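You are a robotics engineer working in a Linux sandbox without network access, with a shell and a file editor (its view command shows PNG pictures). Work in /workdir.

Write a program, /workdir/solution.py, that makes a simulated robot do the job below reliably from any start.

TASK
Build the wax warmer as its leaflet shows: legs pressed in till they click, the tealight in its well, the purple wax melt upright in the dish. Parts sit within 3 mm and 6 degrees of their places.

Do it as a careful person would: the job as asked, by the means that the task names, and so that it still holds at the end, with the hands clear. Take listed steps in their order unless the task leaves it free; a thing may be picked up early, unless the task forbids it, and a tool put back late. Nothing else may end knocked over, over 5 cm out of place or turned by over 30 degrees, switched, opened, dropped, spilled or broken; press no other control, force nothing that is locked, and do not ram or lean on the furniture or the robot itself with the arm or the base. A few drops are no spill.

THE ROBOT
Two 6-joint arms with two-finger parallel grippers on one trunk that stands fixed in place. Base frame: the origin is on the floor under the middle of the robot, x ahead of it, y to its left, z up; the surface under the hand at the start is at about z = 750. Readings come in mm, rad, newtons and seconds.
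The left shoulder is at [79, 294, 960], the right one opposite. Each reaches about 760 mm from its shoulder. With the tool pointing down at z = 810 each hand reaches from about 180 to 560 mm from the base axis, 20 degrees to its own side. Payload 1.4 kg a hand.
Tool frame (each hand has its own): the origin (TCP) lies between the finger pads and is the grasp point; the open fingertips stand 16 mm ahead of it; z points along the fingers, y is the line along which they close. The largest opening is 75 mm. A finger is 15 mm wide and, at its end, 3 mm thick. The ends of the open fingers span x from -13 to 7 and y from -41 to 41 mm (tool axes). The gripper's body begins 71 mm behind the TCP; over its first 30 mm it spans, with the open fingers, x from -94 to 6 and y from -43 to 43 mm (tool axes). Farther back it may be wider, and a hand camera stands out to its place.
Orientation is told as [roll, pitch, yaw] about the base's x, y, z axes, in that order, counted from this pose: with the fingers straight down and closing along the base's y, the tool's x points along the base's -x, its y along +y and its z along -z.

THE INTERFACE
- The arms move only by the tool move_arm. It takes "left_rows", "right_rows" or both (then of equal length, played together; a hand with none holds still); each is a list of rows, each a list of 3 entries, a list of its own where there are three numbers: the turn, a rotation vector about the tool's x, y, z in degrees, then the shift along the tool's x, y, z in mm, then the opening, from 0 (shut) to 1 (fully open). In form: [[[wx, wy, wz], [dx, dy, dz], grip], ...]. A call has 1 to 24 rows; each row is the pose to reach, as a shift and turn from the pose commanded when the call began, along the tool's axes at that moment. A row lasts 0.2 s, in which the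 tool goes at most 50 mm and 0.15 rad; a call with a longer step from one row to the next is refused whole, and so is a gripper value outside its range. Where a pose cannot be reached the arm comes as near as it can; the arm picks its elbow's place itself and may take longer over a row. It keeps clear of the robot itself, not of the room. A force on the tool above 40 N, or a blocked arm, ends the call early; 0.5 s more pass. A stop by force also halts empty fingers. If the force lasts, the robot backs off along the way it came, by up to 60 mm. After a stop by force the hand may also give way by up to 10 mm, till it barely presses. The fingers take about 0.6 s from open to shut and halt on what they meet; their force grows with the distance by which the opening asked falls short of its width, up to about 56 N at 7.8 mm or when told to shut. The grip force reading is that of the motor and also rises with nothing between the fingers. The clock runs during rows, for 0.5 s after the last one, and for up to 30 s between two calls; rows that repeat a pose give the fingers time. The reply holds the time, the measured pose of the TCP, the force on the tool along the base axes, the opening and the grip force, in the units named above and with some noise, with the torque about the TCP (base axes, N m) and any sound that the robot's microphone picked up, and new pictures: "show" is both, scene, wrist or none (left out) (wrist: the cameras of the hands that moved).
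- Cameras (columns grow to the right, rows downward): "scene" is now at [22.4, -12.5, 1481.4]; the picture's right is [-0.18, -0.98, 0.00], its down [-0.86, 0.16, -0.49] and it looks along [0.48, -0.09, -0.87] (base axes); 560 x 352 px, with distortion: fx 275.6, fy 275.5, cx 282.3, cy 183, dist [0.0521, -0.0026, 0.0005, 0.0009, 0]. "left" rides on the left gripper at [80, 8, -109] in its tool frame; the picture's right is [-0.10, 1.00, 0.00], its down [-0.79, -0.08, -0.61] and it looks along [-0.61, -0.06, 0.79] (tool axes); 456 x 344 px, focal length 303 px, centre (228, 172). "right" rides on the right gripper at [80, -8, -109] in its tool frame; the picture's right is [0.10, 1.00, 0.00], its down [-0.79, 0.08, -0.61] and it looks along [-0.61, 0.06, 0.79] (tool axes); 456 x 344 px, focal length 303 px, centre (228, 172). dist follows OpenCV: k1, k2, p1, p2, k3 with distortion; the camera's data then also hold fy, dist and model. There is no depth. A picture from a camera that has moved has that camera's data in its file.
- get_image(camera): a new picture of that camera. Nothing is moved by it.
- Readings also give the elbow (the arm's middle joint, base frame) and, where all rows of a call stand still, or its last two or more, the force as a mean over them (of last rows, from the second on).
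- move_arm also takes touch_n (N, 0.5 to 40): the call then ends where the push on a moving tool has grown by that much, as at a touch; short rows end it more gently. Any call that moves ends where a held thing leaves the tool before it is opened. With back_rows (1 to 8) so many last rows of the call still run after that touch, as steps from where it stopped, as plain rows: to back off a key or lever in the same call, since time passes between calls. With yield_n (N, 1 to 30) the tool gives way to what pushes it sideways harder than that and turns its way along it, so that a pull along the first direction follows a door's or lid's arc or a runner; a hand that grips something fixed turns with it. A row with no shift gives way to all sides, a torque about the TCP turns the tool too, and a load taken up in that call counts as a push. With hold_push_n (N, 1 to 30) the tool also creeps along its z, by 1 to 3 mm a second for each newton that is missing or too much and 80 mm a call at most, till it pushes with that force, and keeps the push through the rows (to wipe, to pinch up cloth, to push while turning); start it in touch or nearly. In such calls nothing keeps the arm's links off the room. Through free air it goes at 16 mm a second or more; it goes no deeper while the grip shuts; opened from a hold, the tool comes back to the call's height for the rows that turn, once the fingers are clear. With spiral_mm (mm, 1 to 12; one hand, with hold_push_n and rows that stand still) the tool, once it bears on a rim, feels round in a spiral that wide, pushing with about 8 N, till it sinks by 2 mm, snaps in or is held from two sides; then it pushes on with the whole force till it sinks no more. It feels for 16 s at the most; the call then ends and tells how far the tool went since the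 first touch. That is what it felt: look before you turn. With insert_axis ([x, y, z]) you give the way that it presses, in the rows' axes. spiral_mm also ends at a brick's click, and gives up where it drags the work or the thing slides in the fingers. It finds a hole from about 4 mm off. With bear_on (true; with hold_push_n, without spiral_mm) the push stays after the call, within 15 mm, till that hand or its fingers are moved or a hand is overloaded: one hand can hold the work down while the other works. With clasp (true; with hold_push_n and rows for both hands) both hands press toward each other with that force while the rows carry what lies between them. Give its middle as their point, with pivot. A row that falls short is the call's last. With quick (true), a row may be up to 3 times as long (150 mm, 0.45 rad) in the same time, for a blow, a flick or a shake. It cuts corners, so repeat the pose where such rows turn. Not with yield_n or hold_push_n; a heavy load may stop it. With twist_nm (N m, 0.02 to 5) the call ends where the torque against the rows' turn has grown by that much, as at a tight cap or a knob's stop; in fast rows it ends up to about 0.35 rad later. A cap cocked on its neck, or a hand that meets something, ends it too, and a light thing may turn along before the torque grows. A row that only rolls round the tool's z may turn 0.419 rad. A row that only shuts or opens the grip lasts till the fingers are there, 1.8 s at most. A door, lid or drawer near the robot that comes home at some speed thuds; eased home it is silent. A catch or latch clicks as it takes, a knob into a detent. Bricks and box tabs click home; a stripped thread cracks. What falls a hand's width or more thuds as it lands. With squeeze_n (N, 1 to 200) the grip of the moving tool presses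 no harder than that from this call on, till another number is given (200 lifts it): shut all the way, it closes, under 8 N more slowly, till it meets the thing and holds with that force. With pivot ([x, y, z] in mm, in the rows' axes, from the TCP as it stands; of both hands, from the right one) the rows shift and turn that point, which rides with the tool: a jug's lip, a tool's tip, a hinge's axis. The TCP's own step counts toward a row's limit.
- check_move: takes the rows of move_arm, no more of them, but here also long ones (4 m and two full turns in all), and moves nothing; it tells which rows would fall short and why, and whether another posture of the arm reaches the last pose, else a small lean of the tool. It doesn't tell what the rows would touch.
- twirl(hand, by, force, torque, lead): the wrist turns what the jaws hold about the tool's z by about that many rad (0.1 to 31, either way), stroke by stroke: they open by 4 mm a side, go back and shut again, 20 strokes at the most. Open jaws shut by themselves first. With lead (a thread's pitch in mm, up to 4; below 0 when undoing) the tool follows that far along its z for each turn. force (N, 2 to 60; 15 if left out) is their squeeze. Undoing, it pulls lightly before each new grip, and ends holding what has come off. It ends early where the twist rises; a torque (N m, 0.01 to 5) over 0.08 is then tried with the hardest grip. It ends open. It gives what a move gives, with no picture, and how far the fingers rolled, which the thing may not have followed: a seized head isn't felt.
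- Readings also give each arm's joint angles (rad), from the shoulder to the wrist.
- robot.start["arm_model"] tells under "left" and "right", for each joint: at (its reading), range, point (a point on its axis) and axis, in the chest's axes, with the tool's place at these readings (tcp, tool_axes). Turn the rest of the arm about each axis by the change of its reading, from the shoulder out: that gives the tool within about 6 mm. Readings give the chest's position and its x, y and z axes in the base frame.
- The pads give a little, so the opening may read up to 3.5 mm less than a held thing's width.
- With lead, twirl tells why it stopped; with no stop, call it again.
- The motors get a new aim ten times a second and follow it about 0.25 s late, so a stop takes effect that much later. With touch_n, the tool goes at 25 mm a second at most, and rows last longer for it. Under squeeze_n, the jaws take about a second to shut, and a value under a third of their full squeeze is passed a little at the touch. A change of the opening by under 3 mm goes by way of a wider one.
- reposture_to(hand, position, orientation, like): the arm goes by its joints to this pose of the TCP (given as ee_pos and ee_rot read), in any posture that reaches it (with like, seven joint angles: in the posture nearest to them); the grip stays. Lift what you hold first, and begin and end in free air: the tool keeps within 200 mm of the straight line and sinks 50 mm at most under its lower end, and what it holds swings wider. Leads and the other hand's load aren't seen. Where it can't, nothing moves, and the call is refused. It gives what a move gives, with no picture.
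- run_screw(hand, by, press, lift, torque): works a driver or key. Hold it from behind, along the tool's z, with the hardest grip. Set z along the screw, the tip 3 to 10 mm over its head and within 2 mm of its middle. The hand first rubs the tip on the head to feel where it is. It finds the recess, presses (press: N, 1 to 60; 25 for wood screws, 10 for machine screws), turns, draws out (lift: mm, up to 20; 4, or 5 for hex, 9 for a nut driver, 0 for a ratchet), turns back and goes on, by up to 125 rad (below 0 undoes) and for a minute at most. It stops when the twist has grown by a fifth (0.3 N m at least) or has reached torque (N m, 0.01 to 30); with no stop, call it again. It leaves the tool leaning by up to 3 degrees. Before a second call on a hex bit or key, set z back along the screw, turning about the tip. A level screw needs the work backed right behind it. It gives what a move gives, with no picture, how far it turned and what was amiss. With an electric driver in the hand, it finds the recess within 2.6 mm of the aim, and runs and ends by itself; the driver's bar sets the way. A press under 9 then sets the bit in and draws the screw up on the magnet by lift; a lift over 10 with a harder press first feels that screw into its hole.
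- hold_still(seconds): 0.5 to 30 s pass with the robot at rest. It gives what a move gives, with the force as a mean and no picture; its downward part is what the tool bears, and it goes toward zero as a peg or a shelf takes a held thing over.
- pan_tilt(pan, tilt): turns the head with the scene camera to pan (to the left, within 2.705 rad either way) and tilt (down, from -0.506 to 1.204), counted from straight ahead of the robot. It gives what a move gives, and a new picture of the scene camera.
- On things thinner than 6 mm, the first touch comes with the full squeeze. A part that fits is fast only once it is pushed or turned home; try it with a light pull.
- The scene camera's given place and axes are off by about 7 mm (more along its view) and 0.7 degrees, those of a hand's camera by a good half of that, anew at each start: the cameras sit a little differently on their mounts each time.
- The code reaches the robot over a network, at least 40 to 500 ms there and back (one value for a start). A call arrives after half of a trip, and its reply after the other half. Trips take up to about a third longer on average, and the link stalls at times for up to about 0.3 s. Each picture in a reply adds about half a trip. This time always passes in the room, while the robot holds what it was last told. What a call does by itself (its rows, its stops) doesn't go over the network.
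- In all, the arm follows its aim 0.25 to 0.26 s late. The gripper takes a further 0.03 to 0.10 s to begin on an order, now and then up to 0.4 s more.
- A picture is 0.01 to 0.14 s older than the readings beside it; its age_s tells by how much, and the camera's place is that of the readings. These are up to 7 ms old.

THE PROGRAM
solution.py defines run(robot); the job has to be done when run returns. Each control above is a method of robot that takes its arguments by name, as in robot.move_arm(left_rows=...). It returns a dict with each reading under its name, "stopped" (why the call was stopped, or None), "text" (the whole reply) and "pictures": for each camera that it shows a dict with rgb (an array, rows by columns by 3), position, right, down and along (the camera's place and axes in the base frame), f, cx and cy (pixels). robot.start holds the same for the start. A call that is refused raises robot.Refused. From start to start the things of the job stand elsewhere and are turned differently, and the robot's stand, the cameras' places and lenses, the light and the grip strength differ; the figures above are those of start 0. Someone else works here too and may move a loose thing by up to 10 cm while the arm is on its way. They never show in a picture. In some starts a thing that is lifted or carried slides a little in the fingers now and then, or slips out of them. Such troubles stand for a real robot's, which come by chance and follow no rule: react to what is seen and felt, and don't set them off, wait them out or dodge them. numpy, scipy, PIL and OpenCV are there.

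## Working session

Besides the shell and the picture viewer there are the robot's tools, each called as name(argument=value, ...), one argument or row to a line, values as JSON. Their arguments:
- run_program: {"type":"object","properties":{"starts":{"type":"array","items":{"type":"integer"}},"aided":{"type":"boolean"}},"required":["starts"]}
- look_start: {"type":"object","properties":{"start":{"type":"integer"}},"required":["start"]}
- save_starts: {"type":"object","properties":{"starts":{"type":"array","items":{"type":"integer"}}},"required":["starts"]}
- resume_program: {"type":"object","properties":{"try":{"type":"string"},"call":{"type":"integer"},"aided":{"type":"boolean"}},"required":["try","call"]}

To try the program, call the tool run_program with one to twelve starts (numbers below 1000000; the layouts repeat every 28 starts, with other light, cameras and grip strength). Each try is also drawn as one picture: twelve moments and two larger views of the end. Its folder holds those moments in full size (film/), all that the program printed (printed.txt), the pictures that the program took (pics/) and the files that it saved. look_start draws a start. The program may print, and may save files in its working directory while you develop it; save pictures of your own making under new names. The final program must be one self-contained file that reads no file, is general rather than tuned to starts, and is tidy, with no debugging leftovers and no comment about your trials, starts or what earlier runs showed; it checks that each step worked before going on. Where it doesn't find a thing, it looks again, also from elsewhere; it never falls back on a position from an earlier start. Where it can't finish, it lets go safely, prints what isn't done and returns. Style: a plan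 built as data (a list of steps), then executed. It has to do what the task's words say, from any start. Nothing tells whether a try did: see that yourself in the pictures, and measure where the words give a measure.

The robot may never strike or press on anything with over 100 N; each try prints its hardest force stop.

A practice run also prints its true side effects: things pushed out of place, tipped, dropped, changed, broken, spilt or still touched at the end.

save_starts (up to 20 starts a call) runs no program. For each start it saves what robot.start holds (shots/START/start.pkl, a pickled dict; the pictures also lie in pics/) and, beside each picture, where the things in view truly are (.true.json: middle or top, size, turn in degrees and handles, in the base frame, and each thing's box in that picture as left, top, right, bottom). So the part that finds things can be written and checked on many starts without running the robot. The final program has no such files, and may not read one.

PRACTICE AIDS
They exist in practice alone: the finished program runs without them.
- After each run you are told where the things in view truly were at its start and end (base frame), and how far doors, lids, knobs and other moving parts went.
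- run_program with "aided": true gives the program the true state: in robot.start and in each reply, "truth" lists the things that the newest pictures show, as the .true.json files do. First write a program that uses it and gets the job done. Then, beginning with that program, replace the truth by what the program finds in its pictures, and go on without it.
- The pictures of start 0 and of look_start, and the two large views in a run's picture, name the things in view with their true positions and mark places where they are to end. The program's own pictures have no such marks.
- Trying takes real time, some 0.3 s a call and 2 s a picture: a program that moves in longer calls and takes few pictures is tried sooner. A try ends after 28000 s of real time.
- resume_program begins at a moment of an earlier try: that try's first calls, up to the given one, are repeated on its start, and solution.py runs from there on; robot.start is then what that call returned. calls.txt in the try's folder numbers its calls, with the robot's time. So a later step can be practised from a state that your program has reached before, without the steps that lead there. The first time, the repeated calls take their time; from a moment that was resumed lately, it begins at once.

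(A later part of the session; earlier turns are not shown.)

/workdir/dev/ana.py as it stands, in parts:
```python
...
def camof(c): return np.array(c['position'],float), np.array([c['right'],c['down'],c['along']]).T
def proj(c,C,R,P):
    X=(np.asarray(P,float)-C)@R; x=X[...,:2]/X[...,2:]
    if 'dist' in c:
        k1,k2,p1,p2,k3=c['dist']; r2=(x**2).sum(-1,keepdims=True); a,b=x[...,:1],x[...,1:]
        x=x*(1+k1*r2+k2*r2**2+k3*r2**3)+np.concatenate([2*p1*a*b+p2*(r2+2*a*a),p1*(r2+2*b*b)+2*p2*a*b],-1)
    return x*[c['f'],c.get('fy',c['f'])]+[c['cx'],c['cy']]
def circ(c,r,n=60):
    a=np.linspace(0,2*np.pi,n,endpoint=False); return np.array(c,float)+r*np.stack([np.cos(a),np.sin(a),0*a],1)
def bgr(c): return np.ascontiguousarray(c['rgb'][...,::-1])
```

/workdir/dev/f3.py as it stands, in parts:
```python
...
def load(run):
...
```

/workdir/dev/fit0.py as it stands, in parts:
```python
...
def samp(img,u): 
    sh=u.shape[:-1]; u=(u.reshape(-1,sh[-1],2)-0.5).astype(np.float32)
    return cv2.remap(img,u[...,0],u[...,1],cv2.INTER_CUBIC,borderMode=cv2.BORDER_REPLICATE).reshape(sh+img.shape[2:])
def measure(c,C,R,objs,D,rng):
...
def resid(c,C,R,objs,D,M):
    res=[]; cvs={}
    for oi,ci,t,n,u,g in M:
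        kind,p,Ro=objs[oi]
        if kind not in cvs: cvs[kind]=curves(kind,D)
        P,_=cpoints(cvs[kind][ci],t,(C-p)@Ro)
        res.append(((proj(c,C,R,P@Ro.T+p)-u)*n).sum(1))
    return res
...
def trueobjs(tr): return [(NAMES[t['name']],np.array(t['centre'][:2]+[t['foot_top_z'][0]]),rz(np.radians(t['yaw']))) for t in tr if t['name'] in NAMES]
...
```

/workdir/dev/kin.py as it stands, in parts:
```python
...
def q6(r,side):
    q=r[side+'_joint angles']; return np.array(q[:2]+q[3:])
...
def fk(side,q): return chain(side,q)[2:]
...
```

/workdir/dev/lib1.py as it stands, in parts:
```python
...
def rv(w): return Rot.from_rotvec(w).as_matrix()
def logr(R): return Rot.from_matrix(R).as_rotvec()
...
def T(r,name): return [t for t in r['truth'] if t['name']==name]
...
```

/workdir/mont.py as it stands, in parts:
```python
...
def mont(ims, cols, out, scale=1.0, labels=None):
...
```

```bash
cd /workdir; cat dev/ana.py dev/fit0.py dev/f5.py mont.py; cat solution.py | tail -30
```

```text
exec(open('/workdir/dev/lib0.py').read()); exec(open('/workdir/dev/kin.py').read()); exec(open('/workdir/dev/lib1.py').read())
import sys; sys.path.insert(0,'/workdir')
from mont import mont
np.set_printoptions(suppress=True,precision=2,linewidth=200)
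def camof(c): return np.array(c['position'],float), np.array([c['right'],c['down'],c['along']]).T
def proj(c,C,R,P):
    X=(np.asarray(P,float)-C)@R; x=X[...,:2]/X[...,2:]
    if 'dist' in c:
        k1,k2,p1,p2,k3=c['dist']; r2=(x**2).sum(-1,keepdims=True); a,b=x[...,:1],x[...,1:]
        x=x*(1+k1*r2+k2*r2**2+k3*r2**3)+np.concatenate([2*p1*a*b+p2*(r2+2*a*a),p1*(r2+2*b*b)+2*p2*a*b],-1)
    return x*[c['f'],c.get('fy',c['f'])]+[c['cx'],c['cy']]
def circ(c,r,n=60):
    a=np.linspace(0,2*np.pi,n,endpoint=False); return np.array(c,float)+r*np.stack([np.cos(a),np.sin(a),0*a],1)
def bgr(c): return np.ascontiguousarray(c['rgb'][...,::-1])
exec(open('/workdir/dev/ana.py').read())
from scipy.optimize import least_squares
GREEN=np.array([-1,1,0.])*1.5; DARK=np.array([-.4,-.5,-.1]); PURPLE=np.array([.5,-1,.5]); WAX=np.array([.5,.5,-1]); BRASS=np.array([.5,0,-1.5])*.7; ANY=None; WOOD=np.array([1,-.6,-.4])*1.5
# dims
D=dict(bR=41.,bh=4.2,bz=21.,bw=20.,bwz=18.,br=55.,bt=22.,rr=51.,ri=24.,rR=41.,rh=3.5,rz=7.5,rt=8.,wr=18.,wz=15.5,mr=14.7,mb=12.,mz=24.,dr=29.,di=26.,dz=26.,dl=14.,df=17.,dfz=3.,lr=6.,ls=87.,lp=2.3,bph=90.,rph=90.)
def curves(kind,D):
    three=lambda R,ph:[(R*np.cos(np.radians(a+ph)),R*np.sin(np.radians(a+ph))) for a in (0,120,240)]
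    if kind=='base': return [('c',0,0,D['br'],D['bt'],GREEN),('s',0,0,D['br'],2,D['br'],20,GREEN)]+[('c',x,y,D['bh'],D['bz'],DARK) for x,y in three(D['bR'],D['bph'])]+[('far',0,0,D['bw'],D['bwz'],-DARK)]
    if kind=='ring': return [('far',0,0,D['rr'],D['rt'],DARK),('near',0,0,D['rr'],0,DARK),('near',0,0,D['ri'],D['rt'],-DARK)]+[('c',x,y,D['rh'],D['rz'],ANY) for x,y in three(D['rR'],D['rph'])]
    if kind=='tealight': return [('c',0,0,D['wr'],D['wz'],WAX)]
    if kind=='melt': return [('c',0,0,D['mr'],D['mz'],PURPLE),('near',0,0,D['mb'],0,PURPLE),('s',0,0,D['mb'],0,D['mr'],D['mz'],PURPLE)]
    if kind=='dish': return [('c',0,0,D['dr'],D['dz'],ANY),('near',0,0,D['di'],D['dz'],DARK),('near',0,0,D['dr'],D['dl'],ANY),('far',0,0,D['df'],D['dfz'],ANY)]
    if kind=='leg': return [('s',0,0,D['lr'],14,D['lr'],85,BRASS),('near',0,0,D['lr'],11,BRASS),('wing',0,0,D['lr'],D['ls'],BRASS),('s',0,0,D['lp'],90,D['lp'],93,BRASS)]
    if kind=='block': return [('l',a,b,WOOD) for a,b in [((75,28,22),(-75,28,22)),((-75,28,22),(-75,-28,22)),((-75,-28,22),(75,-28,22)),((75,-28,22),(75,28,22))]]
def solid(kind,P):
    r=np.hypot(P[...,0],P[...,1]); z=P[...,2]
    if kind=='base': return (r<54.7)&(z>0)&(z<np.where(r<21,17,20.5))
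    if kind=='ring': return (r<50.7)&(r>24.5)&(z>0.3)&(z<7)
    if kind=='tealight': return (r<19)&(z>0)&(z<15)
    if kind=='melt': return (r<11.3+z/9)&(z>0)&(z<23)
    if kind=='dish': return (r<28.5)&(r>26.5)&(z>14.5)&(z<25.5)
    if kind=='leg': return (r<5.6)&(z>11)&(z<86)
    if kind=='block': return (abs(P[...,0])<74.5)&(abs(P[...,1])<27.5)&(z<21.5)
    if kind=='leaflet': return (abs(P[...,0])<215)&(abs(P[...,1])<100*(1-z/270)+3)&(z<270)
    return z<-1e9
def cpoints(cv,t,eye):
    """points, tangents (inside is to the left seen from above)"""
    if cv[0]=='l':
        a,b=np.array(cv[1],float),np.array(cv[2],float); return a+t[:,None]*(b-a),np.tile(b-a,(len(t),1))
    if cv[0]=='s':
        _,x,y,r0,z0,r1,z1,_=cv; e=eye-[x,y,z0]; k=(r1-r0)/(z1-z0); rho=np.hypot(e[0],e[1])
        a=np.arctan2(e[1],e[0])+np.sign(t)*np.arccos(np.clip((r0+k*e[2])/rho,-1,1)); f=abs(t)
        r=r0+(r1-r0)*f; P=np.stack([x+r*np.cos(a),y+r*np.sin(a),z0+(z1-z0)*f],1)
        return P,np.sign(t)[:,None]*np.stack([k*np.cos(a),k*np.sin(a),1+0*a],1)
    _,x,y,r,z,_=cv
    return np.stack([x+r*np.cos(t),y+r*np.sin(t),z+0*t],1),np.stack([-np.sin(t),np.cos(t),0*t],1)
def cparams(cv,eye,f):
    px=f/np.linalg.norm(eye)
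    if cv[0]=='l': return np.linspace(.06,.94,int(np.linalg.norm(np.subtract(cv[1],cv[2]))*px/6)+2)
    if cv[0]=='s': t=np.linspace(.15,.85,int((cv[6]-cv[4])*px/5)+1); return np.r_[t,-t]
    n=int(np.clip(6.28*cv[3]*px/3.5,10,90)); t=np.arange(n)*2*np.pi/n
    c=np.cos(t-np.arctan2(eye[1]-cv[2],eye[0]-cv[1])); lim=cv[3]/np.hypot(eye[0]-cv[1],eye[1]-cv[2])
    if cv[0]=='far': return t[c<min(lim-.1,0)]
    if cv[0]=='near': return t[c>min(lim+.1,.5)]
    if cv[0]=='wing': return t[(c<0)&(c>-.75)]
    return t
def gripmask(c):
    g=c['rgb'].astype(np.float32); m=np.zeros(g.shape[:2],np.uint8)
    for poly in ([(125,100),(170,100),(175,250),(456,250),(456,344),(0,344),(0,235)],[(285,100),(330,100),(456,225),(456,344),(285,344)]): cv2.fillPoly(m,[np.array(poly)],1)
    m&=(cv2.blur(g.max(2),(3,3))<60); m[265:]=1
    return cv2.dilate(m,np.ones((7,7),np.uint8))
def samp(img,u): 
    sh=u.shape[:-1]; u=(u.reshape(-1,sh[-1],2)-0.5).astype(np.float32)
    return cv2.remap(img,u[...,0],u[...,1],cv2.INTER_CUBIC,borderMode=cv2.BORDER_REPLICATE).reshape(sh+img.shape[2:])
def measure(c,C,R,objs,D,rng):
    img=c.setdefault('fl',c['rgb'].astype(np.float32)); H,W=img.shape[:2]
    if 'gm' not in c: c['gm']=gripmask(c) if 'dist' not in c else np.zeros((H,W),np.uint8)
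    out=[]
    for oi,(kind,p,Ro) in enumerate(objs):
        eye=(C-p)@Ro
        if ((p-C)@R)[2]<60: continue
        for ci,cv in enumerate(curves(kind,D) or []):
            t=cparams(cv,eye,c['f'])
            if not len(t): continue
            P,Tg=cpoints(cv,t,eye); P=P@Ro.T+p; Tg=Tg@Ro.T; Tg/=np.linalg.norm(Tg,axis=1,keepdims=True)
            u=proj(c,C,R,P); d=proj(c,C,R,P+.1*Tg)-u; d/=np.linalg.norm(d,axis=1,keepdims=True); n=np.stack([d[:,1],-d[:,0]],1)
            ok=(u[:,0]>4)&(u[:,0]<W-4)&(u[:,1]>4)&(u[:,1]<H-4)&(((P-C)@R)[:,2]>30)
            if not ok.any(): continue
            t,P,u,d,n=t[ok],P[ok],u[ok],d[ok],n[ok]
            ok=c['gm'][u[:,1].astype(int),u[:,0].astype(int)]==0
            s=np.r_[np.arange(2,30,2.),np.arange(30,300,4.)]; v=C-P; v/=np.linalg.norm(v,axis=1,keepdims=True); ray=P[:,None]+s[None,:,None]*v[:,None]
            for k2,p2,R2 in objs: ok&=~solid(k2,(ray-p2)@R2).any(1)
            if not ok.any(): continue
            t,u,d,n=t[ok],u[ok],d[ok],n[ok]
            s=np.arange(-rng-1.5,rng+1.6,.5)
            pr=sum(samp(img,u[:,None]+s[None,:,None]*n[:,None]+k*d[:,None]) for k in (-.8,0,.8))/3
            g=pr[:,4:]-pr[:,:-4]; s=s[2:-2]
            g=np.linalg.norm(g,axis=2)/1.7 if cv[-1] is None else g@cv[-1]
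            pk=(g[:,1:-1]>=g[:,2:])&(g[:,1:-1]>g[:,:-2])
            sc=np.where(pk,g[:,1:-1]*np.exp(-.5*(s[1:-1]/rng)**2),0); i=sc.argmax(1)+1; a=np.arange(len(i))
            g0,g1,g2=g[a,i-1],g[a,i],g[a,i+1]; off=s[i]+.25*(g0-g2)/np.minimum(g0-2*g1+g2,-1e-6)
            ok=sc.max(1)>7
            if ok.any(): out.append((oi,ci,t[ok],n[ok],(u+off[:,None]*n)[ok],g1[ok]))
    return out
def resid(c,C,R,objs,D,M):
    res=[]; cvs={}
    for oi,ci,t,n,u,g in M:
        kind,p,Ro=objs[oi]
        if kind not in cvs: cvs[kind]=curves(kind,D)
        P,_=cpoints(cvs[kind][ci],t,(C-p)@Ro)
        res.append(((proj(c,C,R,P@Ro.T+p)-u)*n).sum(1))
    return res
NAMES={'warmer base':'base','beeswax tealight':'tealight','dish ring':'ring','warmer dish':'dish','wax melt':'melt','warmer leg':'leg','leg block':'block','wax warmer leaflet':'leaflet'}
def trueobjs(tr): return [(NAMES[t['name']],np.array(t['centre'][:2]+[t['foot_top_z'][0]]),rz(np.radians(t['yaw']))) for t in tr if t['name'] in NAMES]
def coarse(c,C,R,objs):
    img=cv2.GaussianBlur(c['rgb'].astype(np.float32),(0,0),1.5); H,W=img.shape[:2]; gm=gripmask(c)
    lg=np.log(img+8); best=np.zeros((61,61))
    maps={'base':np.clip((lg[...,1]-lg[...,0])/.2,0,1),'ring':np.clip((130-img.max(2))/40,0,1)*(abs(lg[...,2]-lg[...,0])<.3),'melt':np.clip((lg[...,2]-lg[...,1])/.2,0,1),'tealight':np.clip((lg[...,1]-lg[...,2]-.45)/.2,0,1),'leg':np.clip((lg[...,0]-lg[...,2]-1.1)/.3,0,1),'dish':np.clip((lg[...,2]-lg[...,1]+.2)/.1,0,1)}
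    for kind,p,Ro in objs:
        if kind not in maps or ((p-C)@R)[2]<60: continue
        r,z0,z1={'base':(55,0,22),'ring':(51,0,8),'melt':(14,0,24),'tealight':(18,15,16),'leg':(6,11,87),'dish':(29,25,26)}[kind]
        u=proj(c,C,R,np.r_[circ(p+[0,0,z0],r),circ(p+[0,0,z1],r)])
        if abs(u).max()>2000: continue
        m=np.zeros((H+60,W+60),np.uint8); cv2.fillConvexPoly(m,cv2.convexHull((u+30).astype(np.int32)),1)
        t=2*m.astype(np.float32)-cv2.dilate(m,np.ones((13,13),np.uint8))
        best+=cv2.matchTemplate(t,((maps[kind]-.4)*(1-gm)).astype(np.float32),cv2.TM_CCORR)
    j,i=np.unravel_index(best.argmax(),best.shape); dx,dy=30-i,30-j
    a=np.array([0,-90/303,1]); b=a+[dx/303,dy/303,0]; w=np.cross(b,a)/np.linalg.norm(a)/np.linalg.norm(b)
    return R@rv(w)
def fitpose(c,objs,D):
    C0,Rc0=camof(c); R1=coarse(c,C0,Rc0,objs); x=np.r_[0,0,0,logr(R1@Rc0.T)]
    pose=lambda x:(C0+x[:3],rv(x[3:])@Rc0)
    for rng in (9,7,5,3,2,2):
        M=measure(c,*pose(x),objs,D,rng)
        if not M: return None
        f=lambda x:np.r_[np.concatenate(resid(c,*pose(x),objs,D,M)),x[:3]/8,x[3:]/.08]
        x=least_squares(f,x,loss='cauchy',f_scale=rng/4,x_scale=[1,1,1,.005,.005,.005],max_nfev=6).x
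    return pose(x),M,f(x)[:-6]
def draw(c,C,R,objs,D,M,k=2):
    im=cv2.resize(bgr(c),None,fx=k,fy=k,interpolation=cv2.INTER_CUBIC)
    for (oi,ci,t,n,u,g),r in zip(M,resid(c,C,R,objs,D,M)):
        for a,b,rr in zip(u,n,r): cv2.circle(im,tuple(((a+b*rr)*k).astype(int)),1,(0,255,0) if abs(rr)<.5 else (0,0,255),-1)
    return im
exec(open('/workdir/dev/fit0.py').read())
data=pickle.load(open('dev/fits2.pkl','rb'))
MASS=[(2,1.47,.5),(3,.98,.5),(4,.47,0),(5,.4,0)]
def grav(side,q):
    P,A,p,R=chain(side,q)
    coms=[((P[1]+P[2])/2,1.47,1),((P[2]+P[3])/2,.98,2),((P[3]+P[4])/2,.47,3),(P[4],.4,4),(P[4]+R@[5,0,70],.75,5)]
    return np.array([sum(A[j]@np.cross(c-P[j],[0,0,-9.81*m])/1000 for c,m,k in coms if k>=j) for j in range(6)])
sets={}
for run,objs,out in data:
    for o in out:
        if 'cov' not in o: continue
        s=o['side']; p=np.array(o['r'][s+'_ee_pos']); R=rpy2R(o['r'][s+'_ee_rot']); q=(ik(s,p,R)+q6(o['r'],s))/2; C0,R0c=camof(o['c'])
        o['q']=q; o['tau']=grav(s,q); o['lag']=q-ik(s,o['p'],o['Rc']); o['cp']=R.T@(C0-p); o['cR']=R.T@R0c
        o['W']=np.linalg.cholesky(np.linalg.inv(o['cov']*4+np.eye(6)*.2**2)).T
        sets.setdefault((run.split('_')[1],s),[]).append(o)
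def model(o,x,mode,cp,cR):
    dq=x[:6]/1000
    if 'g' in mode: dq=dq+x[12:18]/1000*o['tau']
    if 'b' in mode: dq=dq+x[18:24]/1000*np.clip(o['lag']/.003,-1,1)
    if 's' in mode: dq=dq+x[24:30]/1000*np.tanh(o['tau']/.05)
    if 'k' in mode: dq=dq+x[30:36]/1000*(o['q']-[0,.5,1.5,.8,1.57,0])
    p,R=fk(o['side'],o['q']+dq)
    return p+R@(cp+x[6:9]),R@rv(x[9:12]/1000)@cR
def fit(S,mode):
    cp=np.mean([o['cp'] for o in S],0); cR=Rot.from_matrix([o['cR'] for o in S]).mean().as_matrix()
    def errs(x):
        out=[]
        for o in S:
            C,R=model(o,x,mode,cp,cR); out.append(np.r_[C-o['C'],logr(R@o['R'].T)*200])
        return np.array(out)
    sig=np.r_[[40]*6,3,3,3,8,8,8,[2,3,3,20,30,30],[10]*6,[10]*6,[20]*6]
    r=least_squares(lambda x:np.r_[np.concatenate([o['W']@e for o,e in zip(S,errs(x))]),x/sig],np.zeros(36),loss='soft_l1',f_scale=2)
    return r.x,errs(r.x),2*r.cost/len(S)
if __name__=='__main__':
  np.set_printoptions(precision=1)
  for mode in ['','g','b','s','k','gbs']:
    print('mode',mode)
    for k,S in sets.items():
        x,e,cost=fit(S,mode); print(k[0][5:],k[1][0],len(S),'cost %.1f'%cost,np.sqrt((e**2).mean(0)),x[:12] if mode in('','gbs') else '',*[x[12+6*i:18+6*i] for i,m in enumerate('gbsk') if m in mode])
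import sys, cv2, numpy as np
def mont(ims, cols, out, scale=1.0, labels=None):
    ims=[cv2.imread(i) if isinstance(i,str) else i for i in ims]
    ims=[cv2.resize(i,None,fx=scale,fy=scale,interpolation=cv2.INTER_CUBIC if scale>1 else cv2.INTER_AREA) for i in ims]
    h=max(i.shape[0] for i in ims); w=max(i.shape[1] for i in ims)
    rows=(len(ims)+cols-1)//cols
    M=np.zeros((rows*h,cols*w,3),np.uint8)
    for k,i in enumerate(ims):
        r,c=divmod(k,cols); M[r*h:r*h+i.shape[0],c*w:c*w+i.shape[1]]=i
        if labels: cv2.putText(M,str(labels[k]),(c*w+4,r*h+16),0,0.5,(0,255,255),1)
    cv2.imwrite(out,M)
if __name__=='__main__':
    out,cols,scale=sys.argv[1],int(sys.argv[2]),float(sys.argv[3])
    f=sys.argv[4:]
    mont(f,cols,out,scale,[x.split('/')[-1][:-4] if 'shots' not in x else x.split('/')[1] for x in f])
            extra=[x for x in r['text'].split('\n') if not x.startswith(('left_','right_','chest','head','time','left joints','right joints'))]
            LOG.append(dict(side=s.side,p=s.p,R=s.R,g=g,r=r,kw=kw))
            say(len(LOG),s.side,'cmd',s.p.round(1),np.degrees(R2rpy(s.R)).round(1),'->',r[s.side+'_ee_pos'],np.degrees(r[s.side+'_ee_rot']).round(1),'F',r[s.side+'_force'],'w',r[s.side+'_gripper_width'],r[s.side+'_finger_force'],r['stopped'],r['time_s'],extra)
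            if r['stopped'] or 'out of reach' in r['text']:
                s.p,s.R=s.meas(); break
        return r
    def go(s,p=None,R=None,g=None,step=40,turn=0.12,hold=0,**kw):
        p=s.p if p is None else np.array(p,float); R=s.R if R is None else R
        w=logr(s.R.T@R); n=int(max(1,np.ceil(np.linalg.norm(p-s.p)/step),np.ceil(np.linalg.norm(w)/turn)))
        poses=[(s.p+(p-s.p)*k/n,s.R@rv(w*k/n)) for k in range(1,n+1)]
        return s.play(poses+poses[-1:]*hold,g,**kw)
    def jpath(s,p,R):
        q0=ik(s.side,s.p,s.R); q1=ik(s.side,np.array(p,float),R)
        for n in range(1,80):
            P=[fk(s.side,q0+(q1-q0)*k/n) for k in range(n+1)]
            if all(np.linalg.norm(a[0]-b[0])<42 and np.linalg.norm(logr(a[1].T@b[1]))<0.13 for a,b in zip(P,P[1:])): return P[1:]
    def jgo(s,p,R,g=None,hold=0,**kw):
        P=s.jpath(p,R); return s.play(P+P[-1:]*hold,g,**kw)
    def view(s,target,dist,R,px=(228,80)):
        d=np.array([(px[0]-228)/303,(px[1]-172)/303,1]); d/=np.linalg.norm(d)
        return np.array(target,float)-R@(s.cp+s.cR@d*dist)
def T(r,name): return [t for t in r['truth'] if t['name']==name]
def park(a):
    sg=SG[a.side]; a.jgo([200,520*sg,1020],ori(55*sg,-10))
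def run(robot):
    L=Arm(robot,'left'); R=Arm(robot,'right'); st=robot.start
    for a in (L,R):
        a.go(a.p+[-15,0,50],ori(0,-10)); sg=SG[a.side]; a.jgo([170,500*sg,1060],ori(60*sg,-20))
    r=robot.get_image(camera='scene'); LOG.append(dict(side='scene',r=r))
    dump()
```

View /workdir/v/a.png

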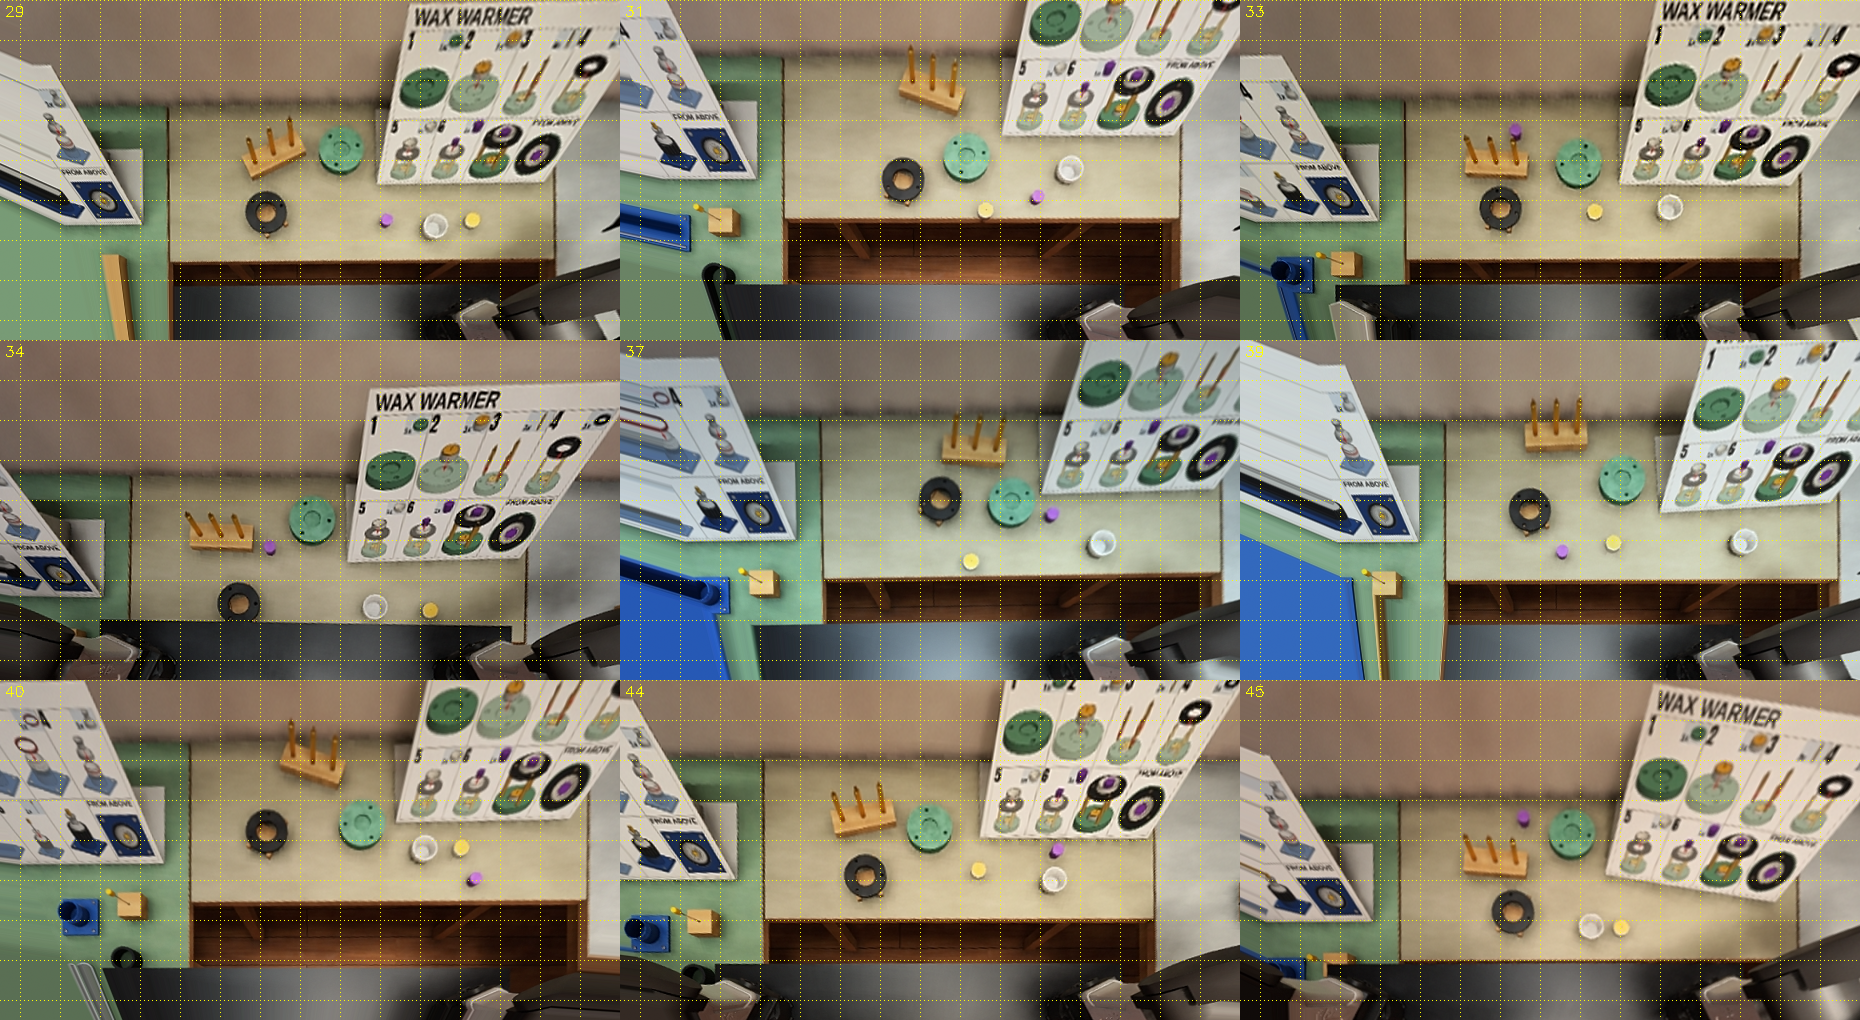

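```bash
cd /workdir; cat > dev/g1.py <<'E'
exec(open('/workdir/dev/ana.py').read())
L=pickle.load(open('runs/009_start0/log.pkl','rb'))
for i,e in enumerate(L):
    r=e['r']; print(i,e['side'],list(r['pictures']),r['left_gripper_width'],r['right_gripper_width'])
print({k:(v if k!='rgb' else v.shape) for k,v in [e for e in L if e['r']['pictures']][0]['r']['pictures'].popitem()[1].items()})
print(L[-1]['r']['text'])
ims=[]
for n in (0,3,7):
    s=pickle.load(open(f'shots/{n}/start.pkl','rb'))
    for side in ('left','right'):
        im=bgr(s['pictures'][side])[95:275,90:370].astype(np.float32)/255
        ims.append((im**.55*255).astype(np.uint8))
mont(ims,3,'v/a.png',2.2)
E
python3 dev/g1.py; grep -h reach runs/010_start29/dbg.txt | cut -c1-600
```

```text
0 right [] 74.9 75.3
1 left [] 74.9 75.3
2 left ['left'] 74.9 75.3
3 left ['left'] 74.9 75.3
4 left [] 74.9 75.3
5 right ['right'] 74.9 0.1
6 left ['left'] 74.9 0.1
7 right ['right'] 74.9 29.9
8 left ['left'] 74.9 29.9
9 right [] 74.9 29.9
10 left ['left'] 0.1 29.9
11 left [] 0.1 29.9
12 left [] 0.1 29.9
13 left ['left'] 0.1 29.9
14 left [] 0.1 29.9
15 left ['left'] 0.1 29.9
16 left [] 0.1 29.9
17 left ['left'] 0.1 29.9
18 left [] 0.1 29.9
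19 left ['left'] 0.1 29.9
20 left [] 0.1 29.9
21 left ['left'] 0.1 29.9
22 left [] 0.1 29.9
23 left ['left'] 0.1 29.9
24 left [] 0.1 29.9
25 left [] 0.1 29.9
26 left [] 0.1 29.9
27 left [] 0.1 29.9
28 left [] 0.1 29.9
29 left [] 0.1 29.9
30 left [] 0.1 29.9
{'position': array([ 382.9,   76.2, 1070.7]), 'right': array([ 1.  , -0.01,  0.09]), 'down': array([-0.09,  0.1 ,  0.99]), 'along': array([-0.01, -1.  ,  0.1 ]), 'f': 303.3, 'cx': 228.0, 'cy': 172.0, 'age_s': 0.03, 'rgb': (344, 456, 3)}
time_s: 56.2
left_ee_pos: [494.1, 330.1, 782.2]
left_ee_rot: [-0.004, -0.504, 0.0]
left_force: [-0.2, 0.1, 0.1]
left_mean force: [0.09, 0.2, -0.36]
left_moment: [-0.01, 0.02, 0.0]
left_gripper_width: 0.1
left_finger_force: 43.3
left_joint angles: [-0.077, 0.592, 0.0, 1.934, 0.113, 1.531, -0.068]
left_elbow: [227.7, 311.1, 1182.2]
right_ee_pos: [200.0, -520.4, 1018.9]
right_ee_rot: [-0.004, -0.171, -0.953]
right_force: [0.7, 0.3, 0.5]
right_mean force: [0.31, 0.07, 0.29]
right_moment: [0.0, -0.04, 0.04]
right_gripper_width: 29.9
right_finger_force: 0.0
right_joint angles: [-1.0, -0.021, 0.0, 1.676, 1.316, 1.566, -0.045]
right_elbow: [67.9, -311.2, 1225.8]
left joints allow a turn about the tool's z of: [1.92, -2.094]
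chest position: [-0.1, -0.3, 960.2]
chest axes: [[1.0, 0.0, 0.0], [0.0, 1.0, 0.0], [0.0, 0.0, 1.0]]
head pan, tilt: [-0.182, 1.063]
3 right cmd [ 268.9 -175.1 1071.1] [  0. -10.   0.] -> [272.0, -175.6, 1061.1] [ 0.2 -8.2  0.1] F [1.5, -0.2, 0.0] w 75.1 0.0 None 4.4 ['right hand out of reach, approached as far as the arm can: row 2 (row 2: joint 4 at its end (1 is at the shoulder); short by 10.0 mm and 0.035 rad)']
```

View /workdir/v/a.png

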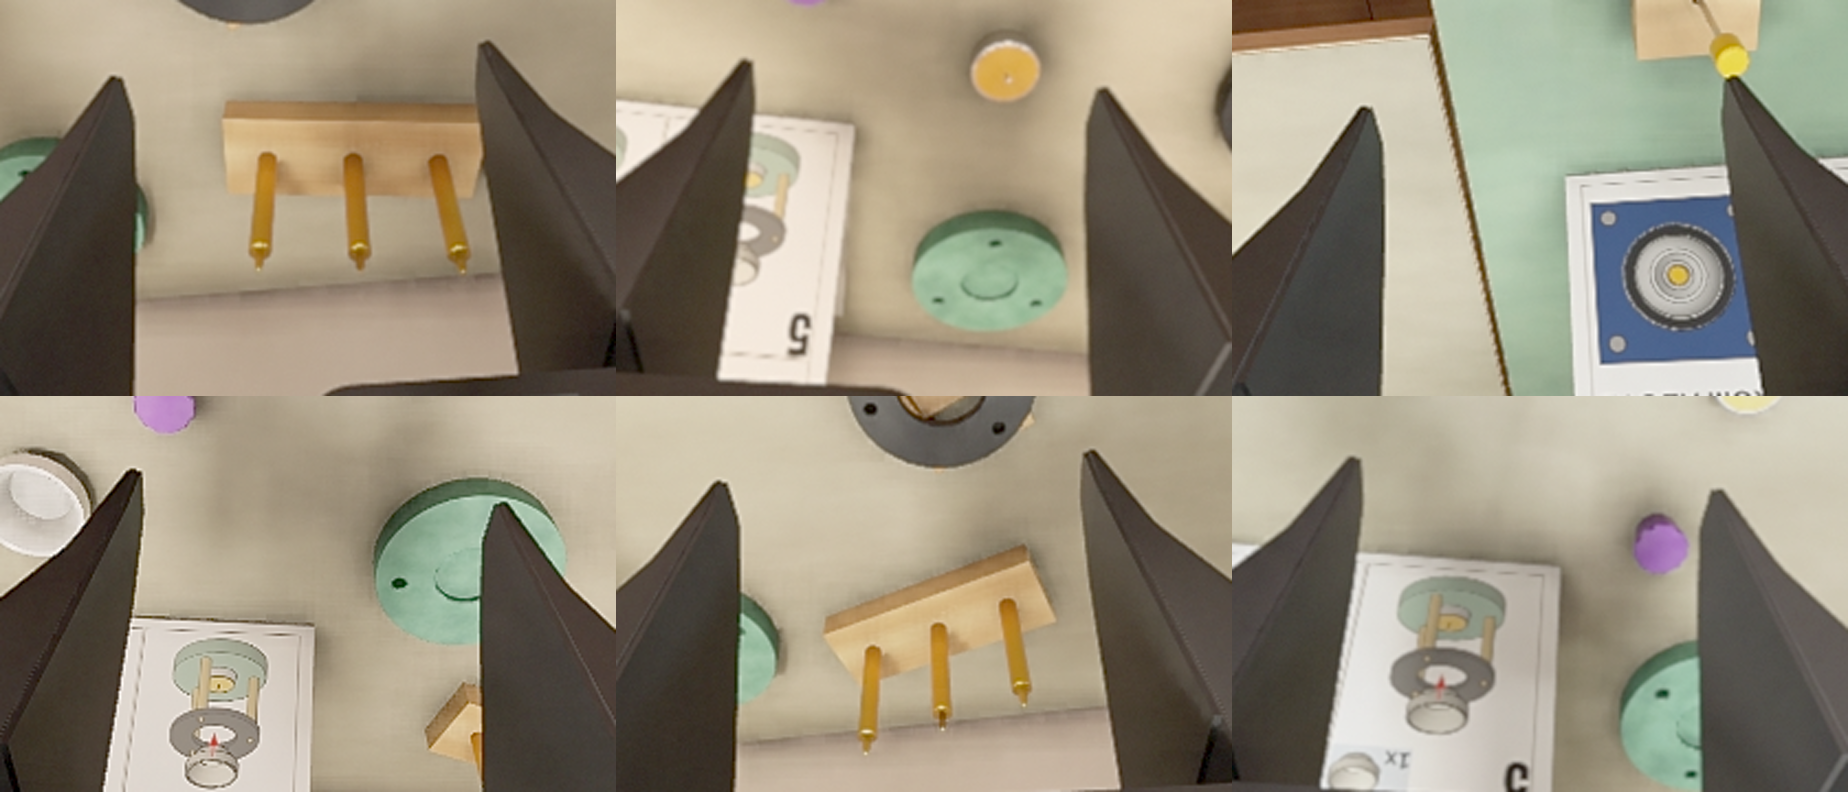

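```bash
cd /workdir; cat > dev/g2.py <<'E'
exec(open('/workdir/dev/fit0.py').read())
np.set_printoptions(precision=3)
S=[]
for n in range(18):
    s=pickle.load(open(f'shots/{n}/start.pkl','rb'))
    for side in ('left','right'):
        c=s['pictures'][side]; p,R=fk(side,q6(s,side)); p=np.array(s[side+'_ee_pos']); C,Rc=camof(c)
        U,_,V=np.linalg.svd(R.T@Rc)
        S.append(dict(c=c,cp=R.T@(C-p),cR=U@V,w=s[side+'_gripper_width'],side=side,n=n))
        if n<3: print(n,side,S[-1]['cp'],logr(S[-1]['cR']),c['f'],c['right'],S[-1]['w'])
def lines(th,w):
    x0,x1,x2,t0,t1,t2,dw=th; out=[]
    for s in (1,-1):
        h=w/2+dw
        L=[((x1,h,16),(x2,h,-24)),((x0,h,16),(x1,h,16)),((x0,h+t1,-10),(x0,h+t0,16)),((x0,h+t2[1],-32),(x0,h+t2[0],-16))]
        for a,b in L:
            a=np.array(a,float)*[1,s,1]; b=np.array(b,float)*[1,s,1]; out.append((a,b) if s>0 else (b,a))
    return out
TH=np.array([6,-6,-46,2,11,14,28,0.])
def un(v): return (*v[:5],v[5:7],v[7])
NP=[12,3,8,6]*2
def pts(v,o,x):
    P=np.concatenate([a+np.linspace(.15,.85,k)[:,None]*(b-a) for (a,b),k in zip(lines(un(v),o['w']),NP)])
    Tg=np.concatenate([np.tile((b-a)/np.linalg.norm(b-a),(k,1)) for (a,b),k in zip(lines(un(v),o['w']),NP)])
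    C,R=o['cp']+o['cR']@x[:3],o['cR']@rv(x[3:]/1000)
    u=proj(o['c'],C,R,P); d=proj(o['c'],C,R,P+.1*Tg)-u; d/=np.linalg.norm(d,axis=1,keepdims=True)
    return u,d,np.stack([-d[:,1],d[:,0]],1)
def meas(v,o,x,rng):
    u,d,n=pts(v,o,x); img=o['c']['rgb'].astype(np.float32)
    s=np.arange(-rng-1.5,rng+1.6,.5); pr=samp(img,u[:,None]+s[None,:,None]*n[:,None]); g=(pr[:,4:]-pr[:,:-4])@DARK; s=s[2:-2]
    g=g*SIGN
    i=g[:,1:-1].argmax(1)+1; a=np.arange(len(i)); g0,g1,g2=g[a,i-1],g[a,i],g[a,i+1]; off=s[i]+np.clip(.25*(g0-g2)/np.minimum(g0-2*g1+g2,-1e-6),-.5,.5)
    return u+off[:,None]*n,n,(g1>25)*1.
SIGN=1
u,d,n=pts(TH,S[0],np.zeros(6)); print(u[0],n[0])
SIGN=1 if n[0,0]>0 else -1
X=np.zeros((len(S),6)); v=TH.copy(); sig=np.array([3,3,4,5,5,5.])
for rng in (16,10,6,4,3,2):
    M=[meas(v,o,x,rng) for o,x in zip(S,X)]
    r1=lambda v,o,x,m:np.r_[((pts(v,o,x)[0]-m[0])*m[1]).sum(1)*m[2]/.4,x/sig]
    for it in range(2):
        for k,(o,m) in enumerate(zip(S,M)): X[k]=least_squares(lambda x:r1(v,o,x,m),X[k],loss='soft_l1',f_scale=1.5,max_nfev=8).x
        def f(z): return np.r_[np.concatenate([r1(z[:8],o,x+z[8:],m) for o,x,m in zip(S,X,M)]),(z[0]-6)/.5,z[7]/.2]
        z=least_squares(f,np.r_[v,np.zeros(6)],loss='soft_l1',f_scale=1.5,max_nfev=5).x; v=z[:8]; X+=z[8:]
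    print(rng,v,X.mean(0),X.std(0))
E=np.array([r1(v,o,x,m)[:-6]*.4 for o,x,m in zip(S,X,M)]); np.set_printoptions(precision=1); print(np.median(E,0)); print(np.median(abs(E),1))
for k in (0,1,4,5,16,17,28,29): print(S[k]['n'],S[k]['side'],X[k])
E
python3 dev/g2.py
```

```text
0 left [  79.546    8.672 -109.387] [-0.494 -0.549  1.602] 303.3 [0.099 0.995 0.007] 74.9
0 right [  80.161   -7.787 -109.429] [-0.532 -0.486  1.416] 303.3 [-0.098  0.995 -0.006] 75.3
1 left [  79.451    7.852 -109.24 ] [-0.497 -0.55   1.6  ] 303.3 [0.094 0.996 0.015] 74.9
1 right [  80.354   -7.631 -109.475] [-0.534 -0.485  1.416] 303.3 [-0.096  0.995  0.004] 75.0
2 left [  79.805    7.525 -109.297] [-0.498 -0.548  1.601] 303.3 [0.099 0.995 0.003] 75.0
2 right [  79.876   -7.968 -109.196] [-0.535 -0.481  1.414] 303.3 [-0.097  0.995  0.006] 75.0
[305.56  165.534] [-0.995  0.102]
16 [  5.265  -8.844 -31.802   2.117   7.694  10.798  18.54   -0.686] [ -0.185  -1.466   3.177 -11.703  -1.062  -2.841] [ 2.395  6.275  5.271 51.261  6.862 21.76 ]
10 [  6.035  -8.293 -35.244   1.703   6.502   8.62   15.651  -0.195] [-0.02   0.503  1.588  2.854 -2.413 -3.91 ] [ 2.546  4.063  5.094 25.799  8.147 14.858]
6 [  6.157  -8.282 -35.494   1.688   6.351   8.359  15.173  -0.064] [-0.255  0.384  1.15   2.784 -0.639 -1.589] [ 2.459  3.177  4.912 10.793  4.316  7.748]
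4 [  6.226  -8.319 -35.634   1.625   6.276   8.26   15.018   0.008] [-0.255  0.213  0.969  1.799 -0.532 -0.346] [2.42  3.057 4.839 6.77  6.043 4.267]
3 [  6.241  -8.316 -35.644   1.616   6.271   8.242  14.989   0.038] [-0.38   0.114  0.867  1.174  0.215 -0.22 ] [2.456 2.962 4.817 5.038 3.141 4.301]
2 [  6.259  -8.292 -35.685   1.605   6.257   8.199  14.953   0.062] [-0.45   0.114  0.791  1.191  0.661 -0.119] [2.551 2.953 4.801 5.335 2.918 4.337]
[ 0.3  0.2 -0.  -0.2 -0.2 -0.2 -0.1 -0.1 -0.1  0.   0.1  0.2 -0.  -0.1  0.1 -0.   0.   0.   0.  -0.   0.  -0.  -0.  -0.  -0.   0.   0.  -0.  -0.   0.3  0.2  0.2  0.1  0.  -0.1 -0.2 -0.2 -0.1 -0.1
  0.1  0.3  0.1 -0.1 -0.  -0.   0.1  0.   0.   0.   0.   0.   0.   0.  -0.   0.  -0.  -0.  -0. ]
[0.1 0.1 0.1 0.1 0.1 0.1 0.1 0.1 0.1 0.1 0.1 0.1 0.1 0.1 0.2 0.1 0.1 0.1 0.1 0.1 0.1 0.1 0.2 0.1 0.1 0.1 0.1 0.1 0.1 0.1 0.1 0.1 0.1 0.1 0.1 0.1]
0 left [ 0.   4.3  5.1 -9.7  1.3  7.8]
0 right [-2.1  3.3  0.2 -0.7  7.   7.1]
2 left [-1.9  0.3  4.6  2.9  0.8  4.8]
2 right [ 1.  -2.8 -8.   1.3  2.2  2.1]
8 left [ 2.8  7.8 10.2  2.5 -0.   2.7]
8 right [-2.6 -5.5 -0.4 -3.6  4.7  5.1]
14 left [-3.9 -0.2  4.5 13.7  5.2  3.8]
14 right [-3.2 -4.3 -3.7  0.3 -0.1 -4.1]
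```

```bash
cd /workdir; cat > dev/g3.py <<'E'
exec(open('/workdir/dev/fit0.py').read())
import glob
out={}
for d in sorted(glob.glob('runs/010_*')):
    r=pickle.load(open(d+'/log.pkl','rb'))[-1]['r']; c=r['pictures']['scene']; C,R=camof(c); img=c['rgb'].astype(np.float32)
    objs=trueobjs(r['truth'])
    # align by base+ring
    C2,R2=C,R; x=np.zeros(6); pose=lambda x:(C+x[:3],rv(x[3:])@R)
    for rng in (7,5,3,2,2):
        M=measure(c,*pose(x),[o for o in objs],D,rng)
        f=lambda x:np.r_[np.concatenate(resid(c,*pose(x),objs,D,M)),x[:3]/8,x[3:]/.02]
        x=least_squares(f,x,loss='cauchy',f_scale=rng/4,x_scale=[1,1,1,.005,.005,.005],max_nfev=6).x
    C,R=pose(x)
    lg=np.log(img+6); F=np.dstack([lg[...,0]-lg[...,1],lg[...,2]-lg[...,1],lg[...,1]])
    S=lambda P:samp(F,proj(c,C,R,P)[None])[0]
    lf=[o for o in objs if o[0]=='leaflet'][0]
    g=np.array([[x,y,750] for x in np.arange(lf[1][0]-260,lf[1][0]+60,10) for y in np.arange(lf[1][1]+230,lf[1][1]+700,10)])
    tb=np.median(S(g),0); out.setdefault('tableabs',[]).append(tb[None]); out.setdefault('table',[]).append(S(g)-tb)
    out.setdefault('wall',[]).append(S(np.array([[lf[1][0]+105,y,z] for y in np.arange(lf[1][1]+260,lf[1][1]+700,20) for z in (770,800,850)]))-tb)
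    for k,p,Ro in objs:
        P={'base':np.r_[circ([0,0,22],30),circ([0,0,22],48)],'ring':np.r_[circ([0,0,8],32),circ([0,0,8],45)],'tealight':np.r_[circ([0,0,16],5,9),circ([0,0,16],12,20)],'melt':np.r_[circ([0,0,24],4,9),circ([0,0,20],9,20)],'dish':np.r_[circ([0,0,20],8,9),circ([0,0,20],16,20),circ([0,0,24],24,30)],'leg':np.array([[0,0,z] for z in range(20,80,4)]),'block':np.array([[x,y,22] for x in(-68,-30,-20,20,30,68) for y in (-20,0,20)]),'leaflet':np.array([[x,s*96*(1-z/265),z] for x in range(-200,200,9) for z in (5,60,120) for s in (-1,)])}[k]
        out.setdefault(k,[]).append(S(P@Ro.T+p)-tb)
    if d.endswith('29'): print([t for t in r['truth'] if t['name'] in('leg block','wax warmer leaflet','ring rest')])
    print(d[-2:],x[:3].round(0),(x[3:]*1000).round(0),tb.round(2))
for k,v in out.items():
    a=np.concatenate(v); m=np.array([np.median(x,0) for x in v]); print('%9s'%k,'p10',np.percentile(a,10,0),'p50',np.median(a,0),'p90',np.percentile(a,90,0),'| medians',m.min(0),m.max(0))
E
python3 dev/g3.py
```

```text
[{'name': 'wax warmer leaflet', 'centre': [535.0, -400.0, 883.0], 'size': [420.0, 193.0, 265.0], 'yaw': -90.0, 'tilt': 0, 'foot_top_z': [750.0, 1015.0]}]
29 [-8.  1.  6.] [ 5. -8. -8.] [ 0.07 -0.23  5.1 ]Traceback (most recent call last):
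  File "/workdir/dev/g3.py", line 16, in <module>
    lf=[o for o in objs if o[0]=='leaflet'][0]
       ~~~~~~~~~~~~~~~~~~~~~~~~~~~~~~~~~~~~^^^
IndexError: list index out of range
```

```bash
cd /workdir; cat > dev/truth.py <<'E'
import json,glob
def layout(n):
    out=[]
    for f in sorted(glob.glob(f'/workdir/shots/{n%28}/pics/*.true.json')):
        d=json.load(open(f)); d=d if isinstance(d,list) else d.get('things',d)
        for t in d:
            if not any(o['name']==t['name'] and o['centre']==t['centre'] for o in out): out.append(t)
    return out
E
python3 - <<'E'
import sys; sys.path.insert(0,'/workdir/dev')
from truth import layout
for n in range(18):
    L=layout(n); print(n,[(t['name'][-7:],t['centre'][:2],t['yaw']) for t in L if t['name'] in('leg block','wax warmer leaflet','ring rest')], len([t for t in L if t['name']=='warmer leg']))
E
cd /workdir; sed -i "s/objs=trueobjs(r\['truth'\])/sys.path.insert(0,'dev'); from truth import layout; objs=trueobjs(r['truth']+[t for t in layout(int(d[-2:])) if t['name'] not in [u['name'] for u in r['truth']]])/; s/    lf=\[o for o in objs if o\[0\]=='leaflet'\]\[0\]/    lf=([o for o in objs if o[0]=='leaflet'] or [None])[0]\n    if lf is None: continue/" dev/g3.py; python3 dev/g3.py | tail -n +2
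```

```text
0 [('ng rest', [370.0, 161.0], -74.0), ('g block', [514.0, 201.0], -98.0), ('leaflet', [523.0, -305.0], -90.0)] 3
1 [('leaflet', [535.0, -400.0], -90.0), ('ng rest', [365.0, 86.0], -59.0), ('g block', [508.0, 66.0], -65.0)] 3
2 [('ng rest', [379.0, 64.0], -96.0), ('g block', [531.0, 101.0], -63.0), ('leaflet', [544.0, -410.0], -90.0)] 3
3 [('ng rest', [434.0, 39.0], -111.0), ('leaflet', [644.0, -410.0], -90.0), ('g block', [648.0, -30.0], -110.0)] 3
4 [('leaflet', [494.0, -360.0], -90.0), ('ng rest', [279.0, 126.0], -116.0), ('g block', [483.0, 147.0], -78.0)] 3
5 [('ng rest', [368.0, 95.0], -99.0), ('g block', [476.0, 104.0], -93.0), ('leaflet', [525.0, -405.0], -91.0)] 3
6 [('g block', [390.0, 205.0], -92.0), ('ng rest', [228.0, 161.0], -79.0), ('leaflet', [441.0, -306.0], -88.0)] 3
7 [('ng rest', [353.0, 177.0], -67.0), ('leaflet', [539.0, -331.0], -87.0), ('g block', [525.0, 153.0], -73.0)] 3
8 [('ng rest', [371.0, 72.0], -70.0), ('g block', [507.0, 115.0], -88.0), ('leaflet', [544.0, -410.0], -90.0)] 3
9 [('ng rest', [478.0, -54.0], -125.0), ('g block', [594.0, -136.0], -95.0), ('leaflet', [592.0, -507.0], -89.0)] 3
10 [('leaflet', [473.0, -400.0], -90.0), ('ng rest', [331.0, 67.0], -118.0), ('g block', [583.0, 15.0], -88.0)] 3
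11 [('ng rest', [464.0, 23.0], -70.0), ('leaflet', [570.0, -500.0], -87.0), ('g block', [647.0, -40.0], -88.0)] 3
12 [('leaflet', [637.0, -431.0], -89.0), ('ng rest', [511.0, 92.0], -117.0)] 3
13 [('ng rest', [274.0, 146.0], -103.0), ('g block', [435.0, 148.0], -88.0), ('leaflet', [494.0, -360.0], -90.0)] 3
14 [('ng rest', [404.0, 251.0], -60.0), ('g block', [615.0, 133.0], -76.0), ('leaflet', [596.0, -255.0], -91.0)] 3
15 [('leaflet', [544.0, -360.0], -90.0), ('ng rest', [421.0, 199.0], -111.0)] 3
16 [('ng rest', [396.0, 132.0], -78.0), ('leaflet', [594.0, -360.0], -90.0), ('g block', [539.0, 136.0], -78.0)] 3
17 [('ng rest', [309.0, 57.0], -104.0), ('g block', [429.0, 98.0], -95.0), ('leaflet', [466.0, -389.0], -99.0)] 3
29 [-7.  1.  6.] [ 4. -7. -8.] [ 0.07 -0.23  5.1 ]
31 [  7. -13.  -3.] [12. 13.  5.] [ 0.07 -0.18  5.16]
33 [-1. -6. -6.] [ 8.  0. -2.] [ 0.07 -0.24  5.09]
34 [ 1.  5. -7.] [ 7.  6. 15.] [ 0.07 -0.2   4.92]
37 [ 2. -7. -7.] [ 11.  11. -13.] [-0.02 -0.14  5.08]
39 [-0. -9. -0.] [10.  1. -1.] [ 0.01 -0.15  5.21]
40 [13. -1.  0.] [15. 13.  1.] [ 0.09 -0.22  5.06]
44 [-4.  6. -0.] [-8.  1. -4.] [ 0.09 -0.24  5.11]
45 [ -2.  -5. -12.] [-1. -3. -6.] [ 0.11 -0.22  5.07]
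 tableabs p10 [ 0.   -0.24  5.03] p50 [ 0.07 -0.22  5.09] p90 [ 0.1  -0.15  5.17] | medians [-0.02 -0.24  4.92] [ 0.11 -0.14  5.21]
    table p10 [-0.05 -0.1  -0.37] p50 [0. 0. 0.] p90 [0.07 0.04 0.16] | medians [-0. -0.  0.] [0. 0. 0.]
     wall p10 [ 0.08 -0.04 -0.58] p50 [ 0.1   0.03 -0.3 ] p90 [ 0.12  0.05 -0.16] | medians [ 0.09 -0.   -0.43] [ 0.12  0.04 -0.14]
     base p10 [-0.45 -0.04 -0.05] p50 [-0.4  -0.    0.06] p90 [-0.36  0.02  0.16] | medians [-0.44 -0.04 -0.02] [-0.36  0.01  0.13]
 tealight p10 [ 0.01 -0.6   0.23] p50 [ 0.03 -0.43  0.31] p90 [ 0.09 -0.28  0.39] | medians [ 0.   -0.7   0.23] [ 0.12 -0.26  0.41]
     ring p10 [-0.07  0.09 -1.33] p50 [-0.05  0.17 -1.09] p90 [-0.01  0.2  -0.87] | medians [-0.08  0.15 -1.28] [-0.02  0.2  -0.98]
     dish p10 [-0.06  0.13  0.12] p50 [-0.04  0.15  0.26] p90 [-0.03  0.17  0.36] | medians [-0.05  0.14  0.22] [-0.04  0.16  0.35]
     melt p10 [ 0.32  0.65 -0.64] p50 [ 0.39  0.78 -0.28] p90 [ 0.51  0.92 -0.15] | medians [ 0.32  0.63 -0.64] [ 0.5   0.89 -0.17]
      leg p10 [ 0.37 -1.38 -0.73] p50 [ 0.44 -1.23 -0.6 ] p90 [ 0.5  -1.06 -0.49] | medians [ 0.36 -1.41 -0.75] [ 0.49 -1.09 -0.46]
  leaflet p10 [-0.05  0.   -0.54] p50 [-0.03  0.13  0.19] p90 [0.04 0.17 0.32] | medians [-0.03  0.12  0.13] [-0.01  0.14  0.32]
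    block p10 [ 0.15 -0.33 -0.2 ] p50 [ 0.18 -0.28 -0.04] p90 [ 0.23 -0.23  0.07] | medians [ 0.17 -0.33 -0.13] [ 0.21 -0.26  0.04]
```

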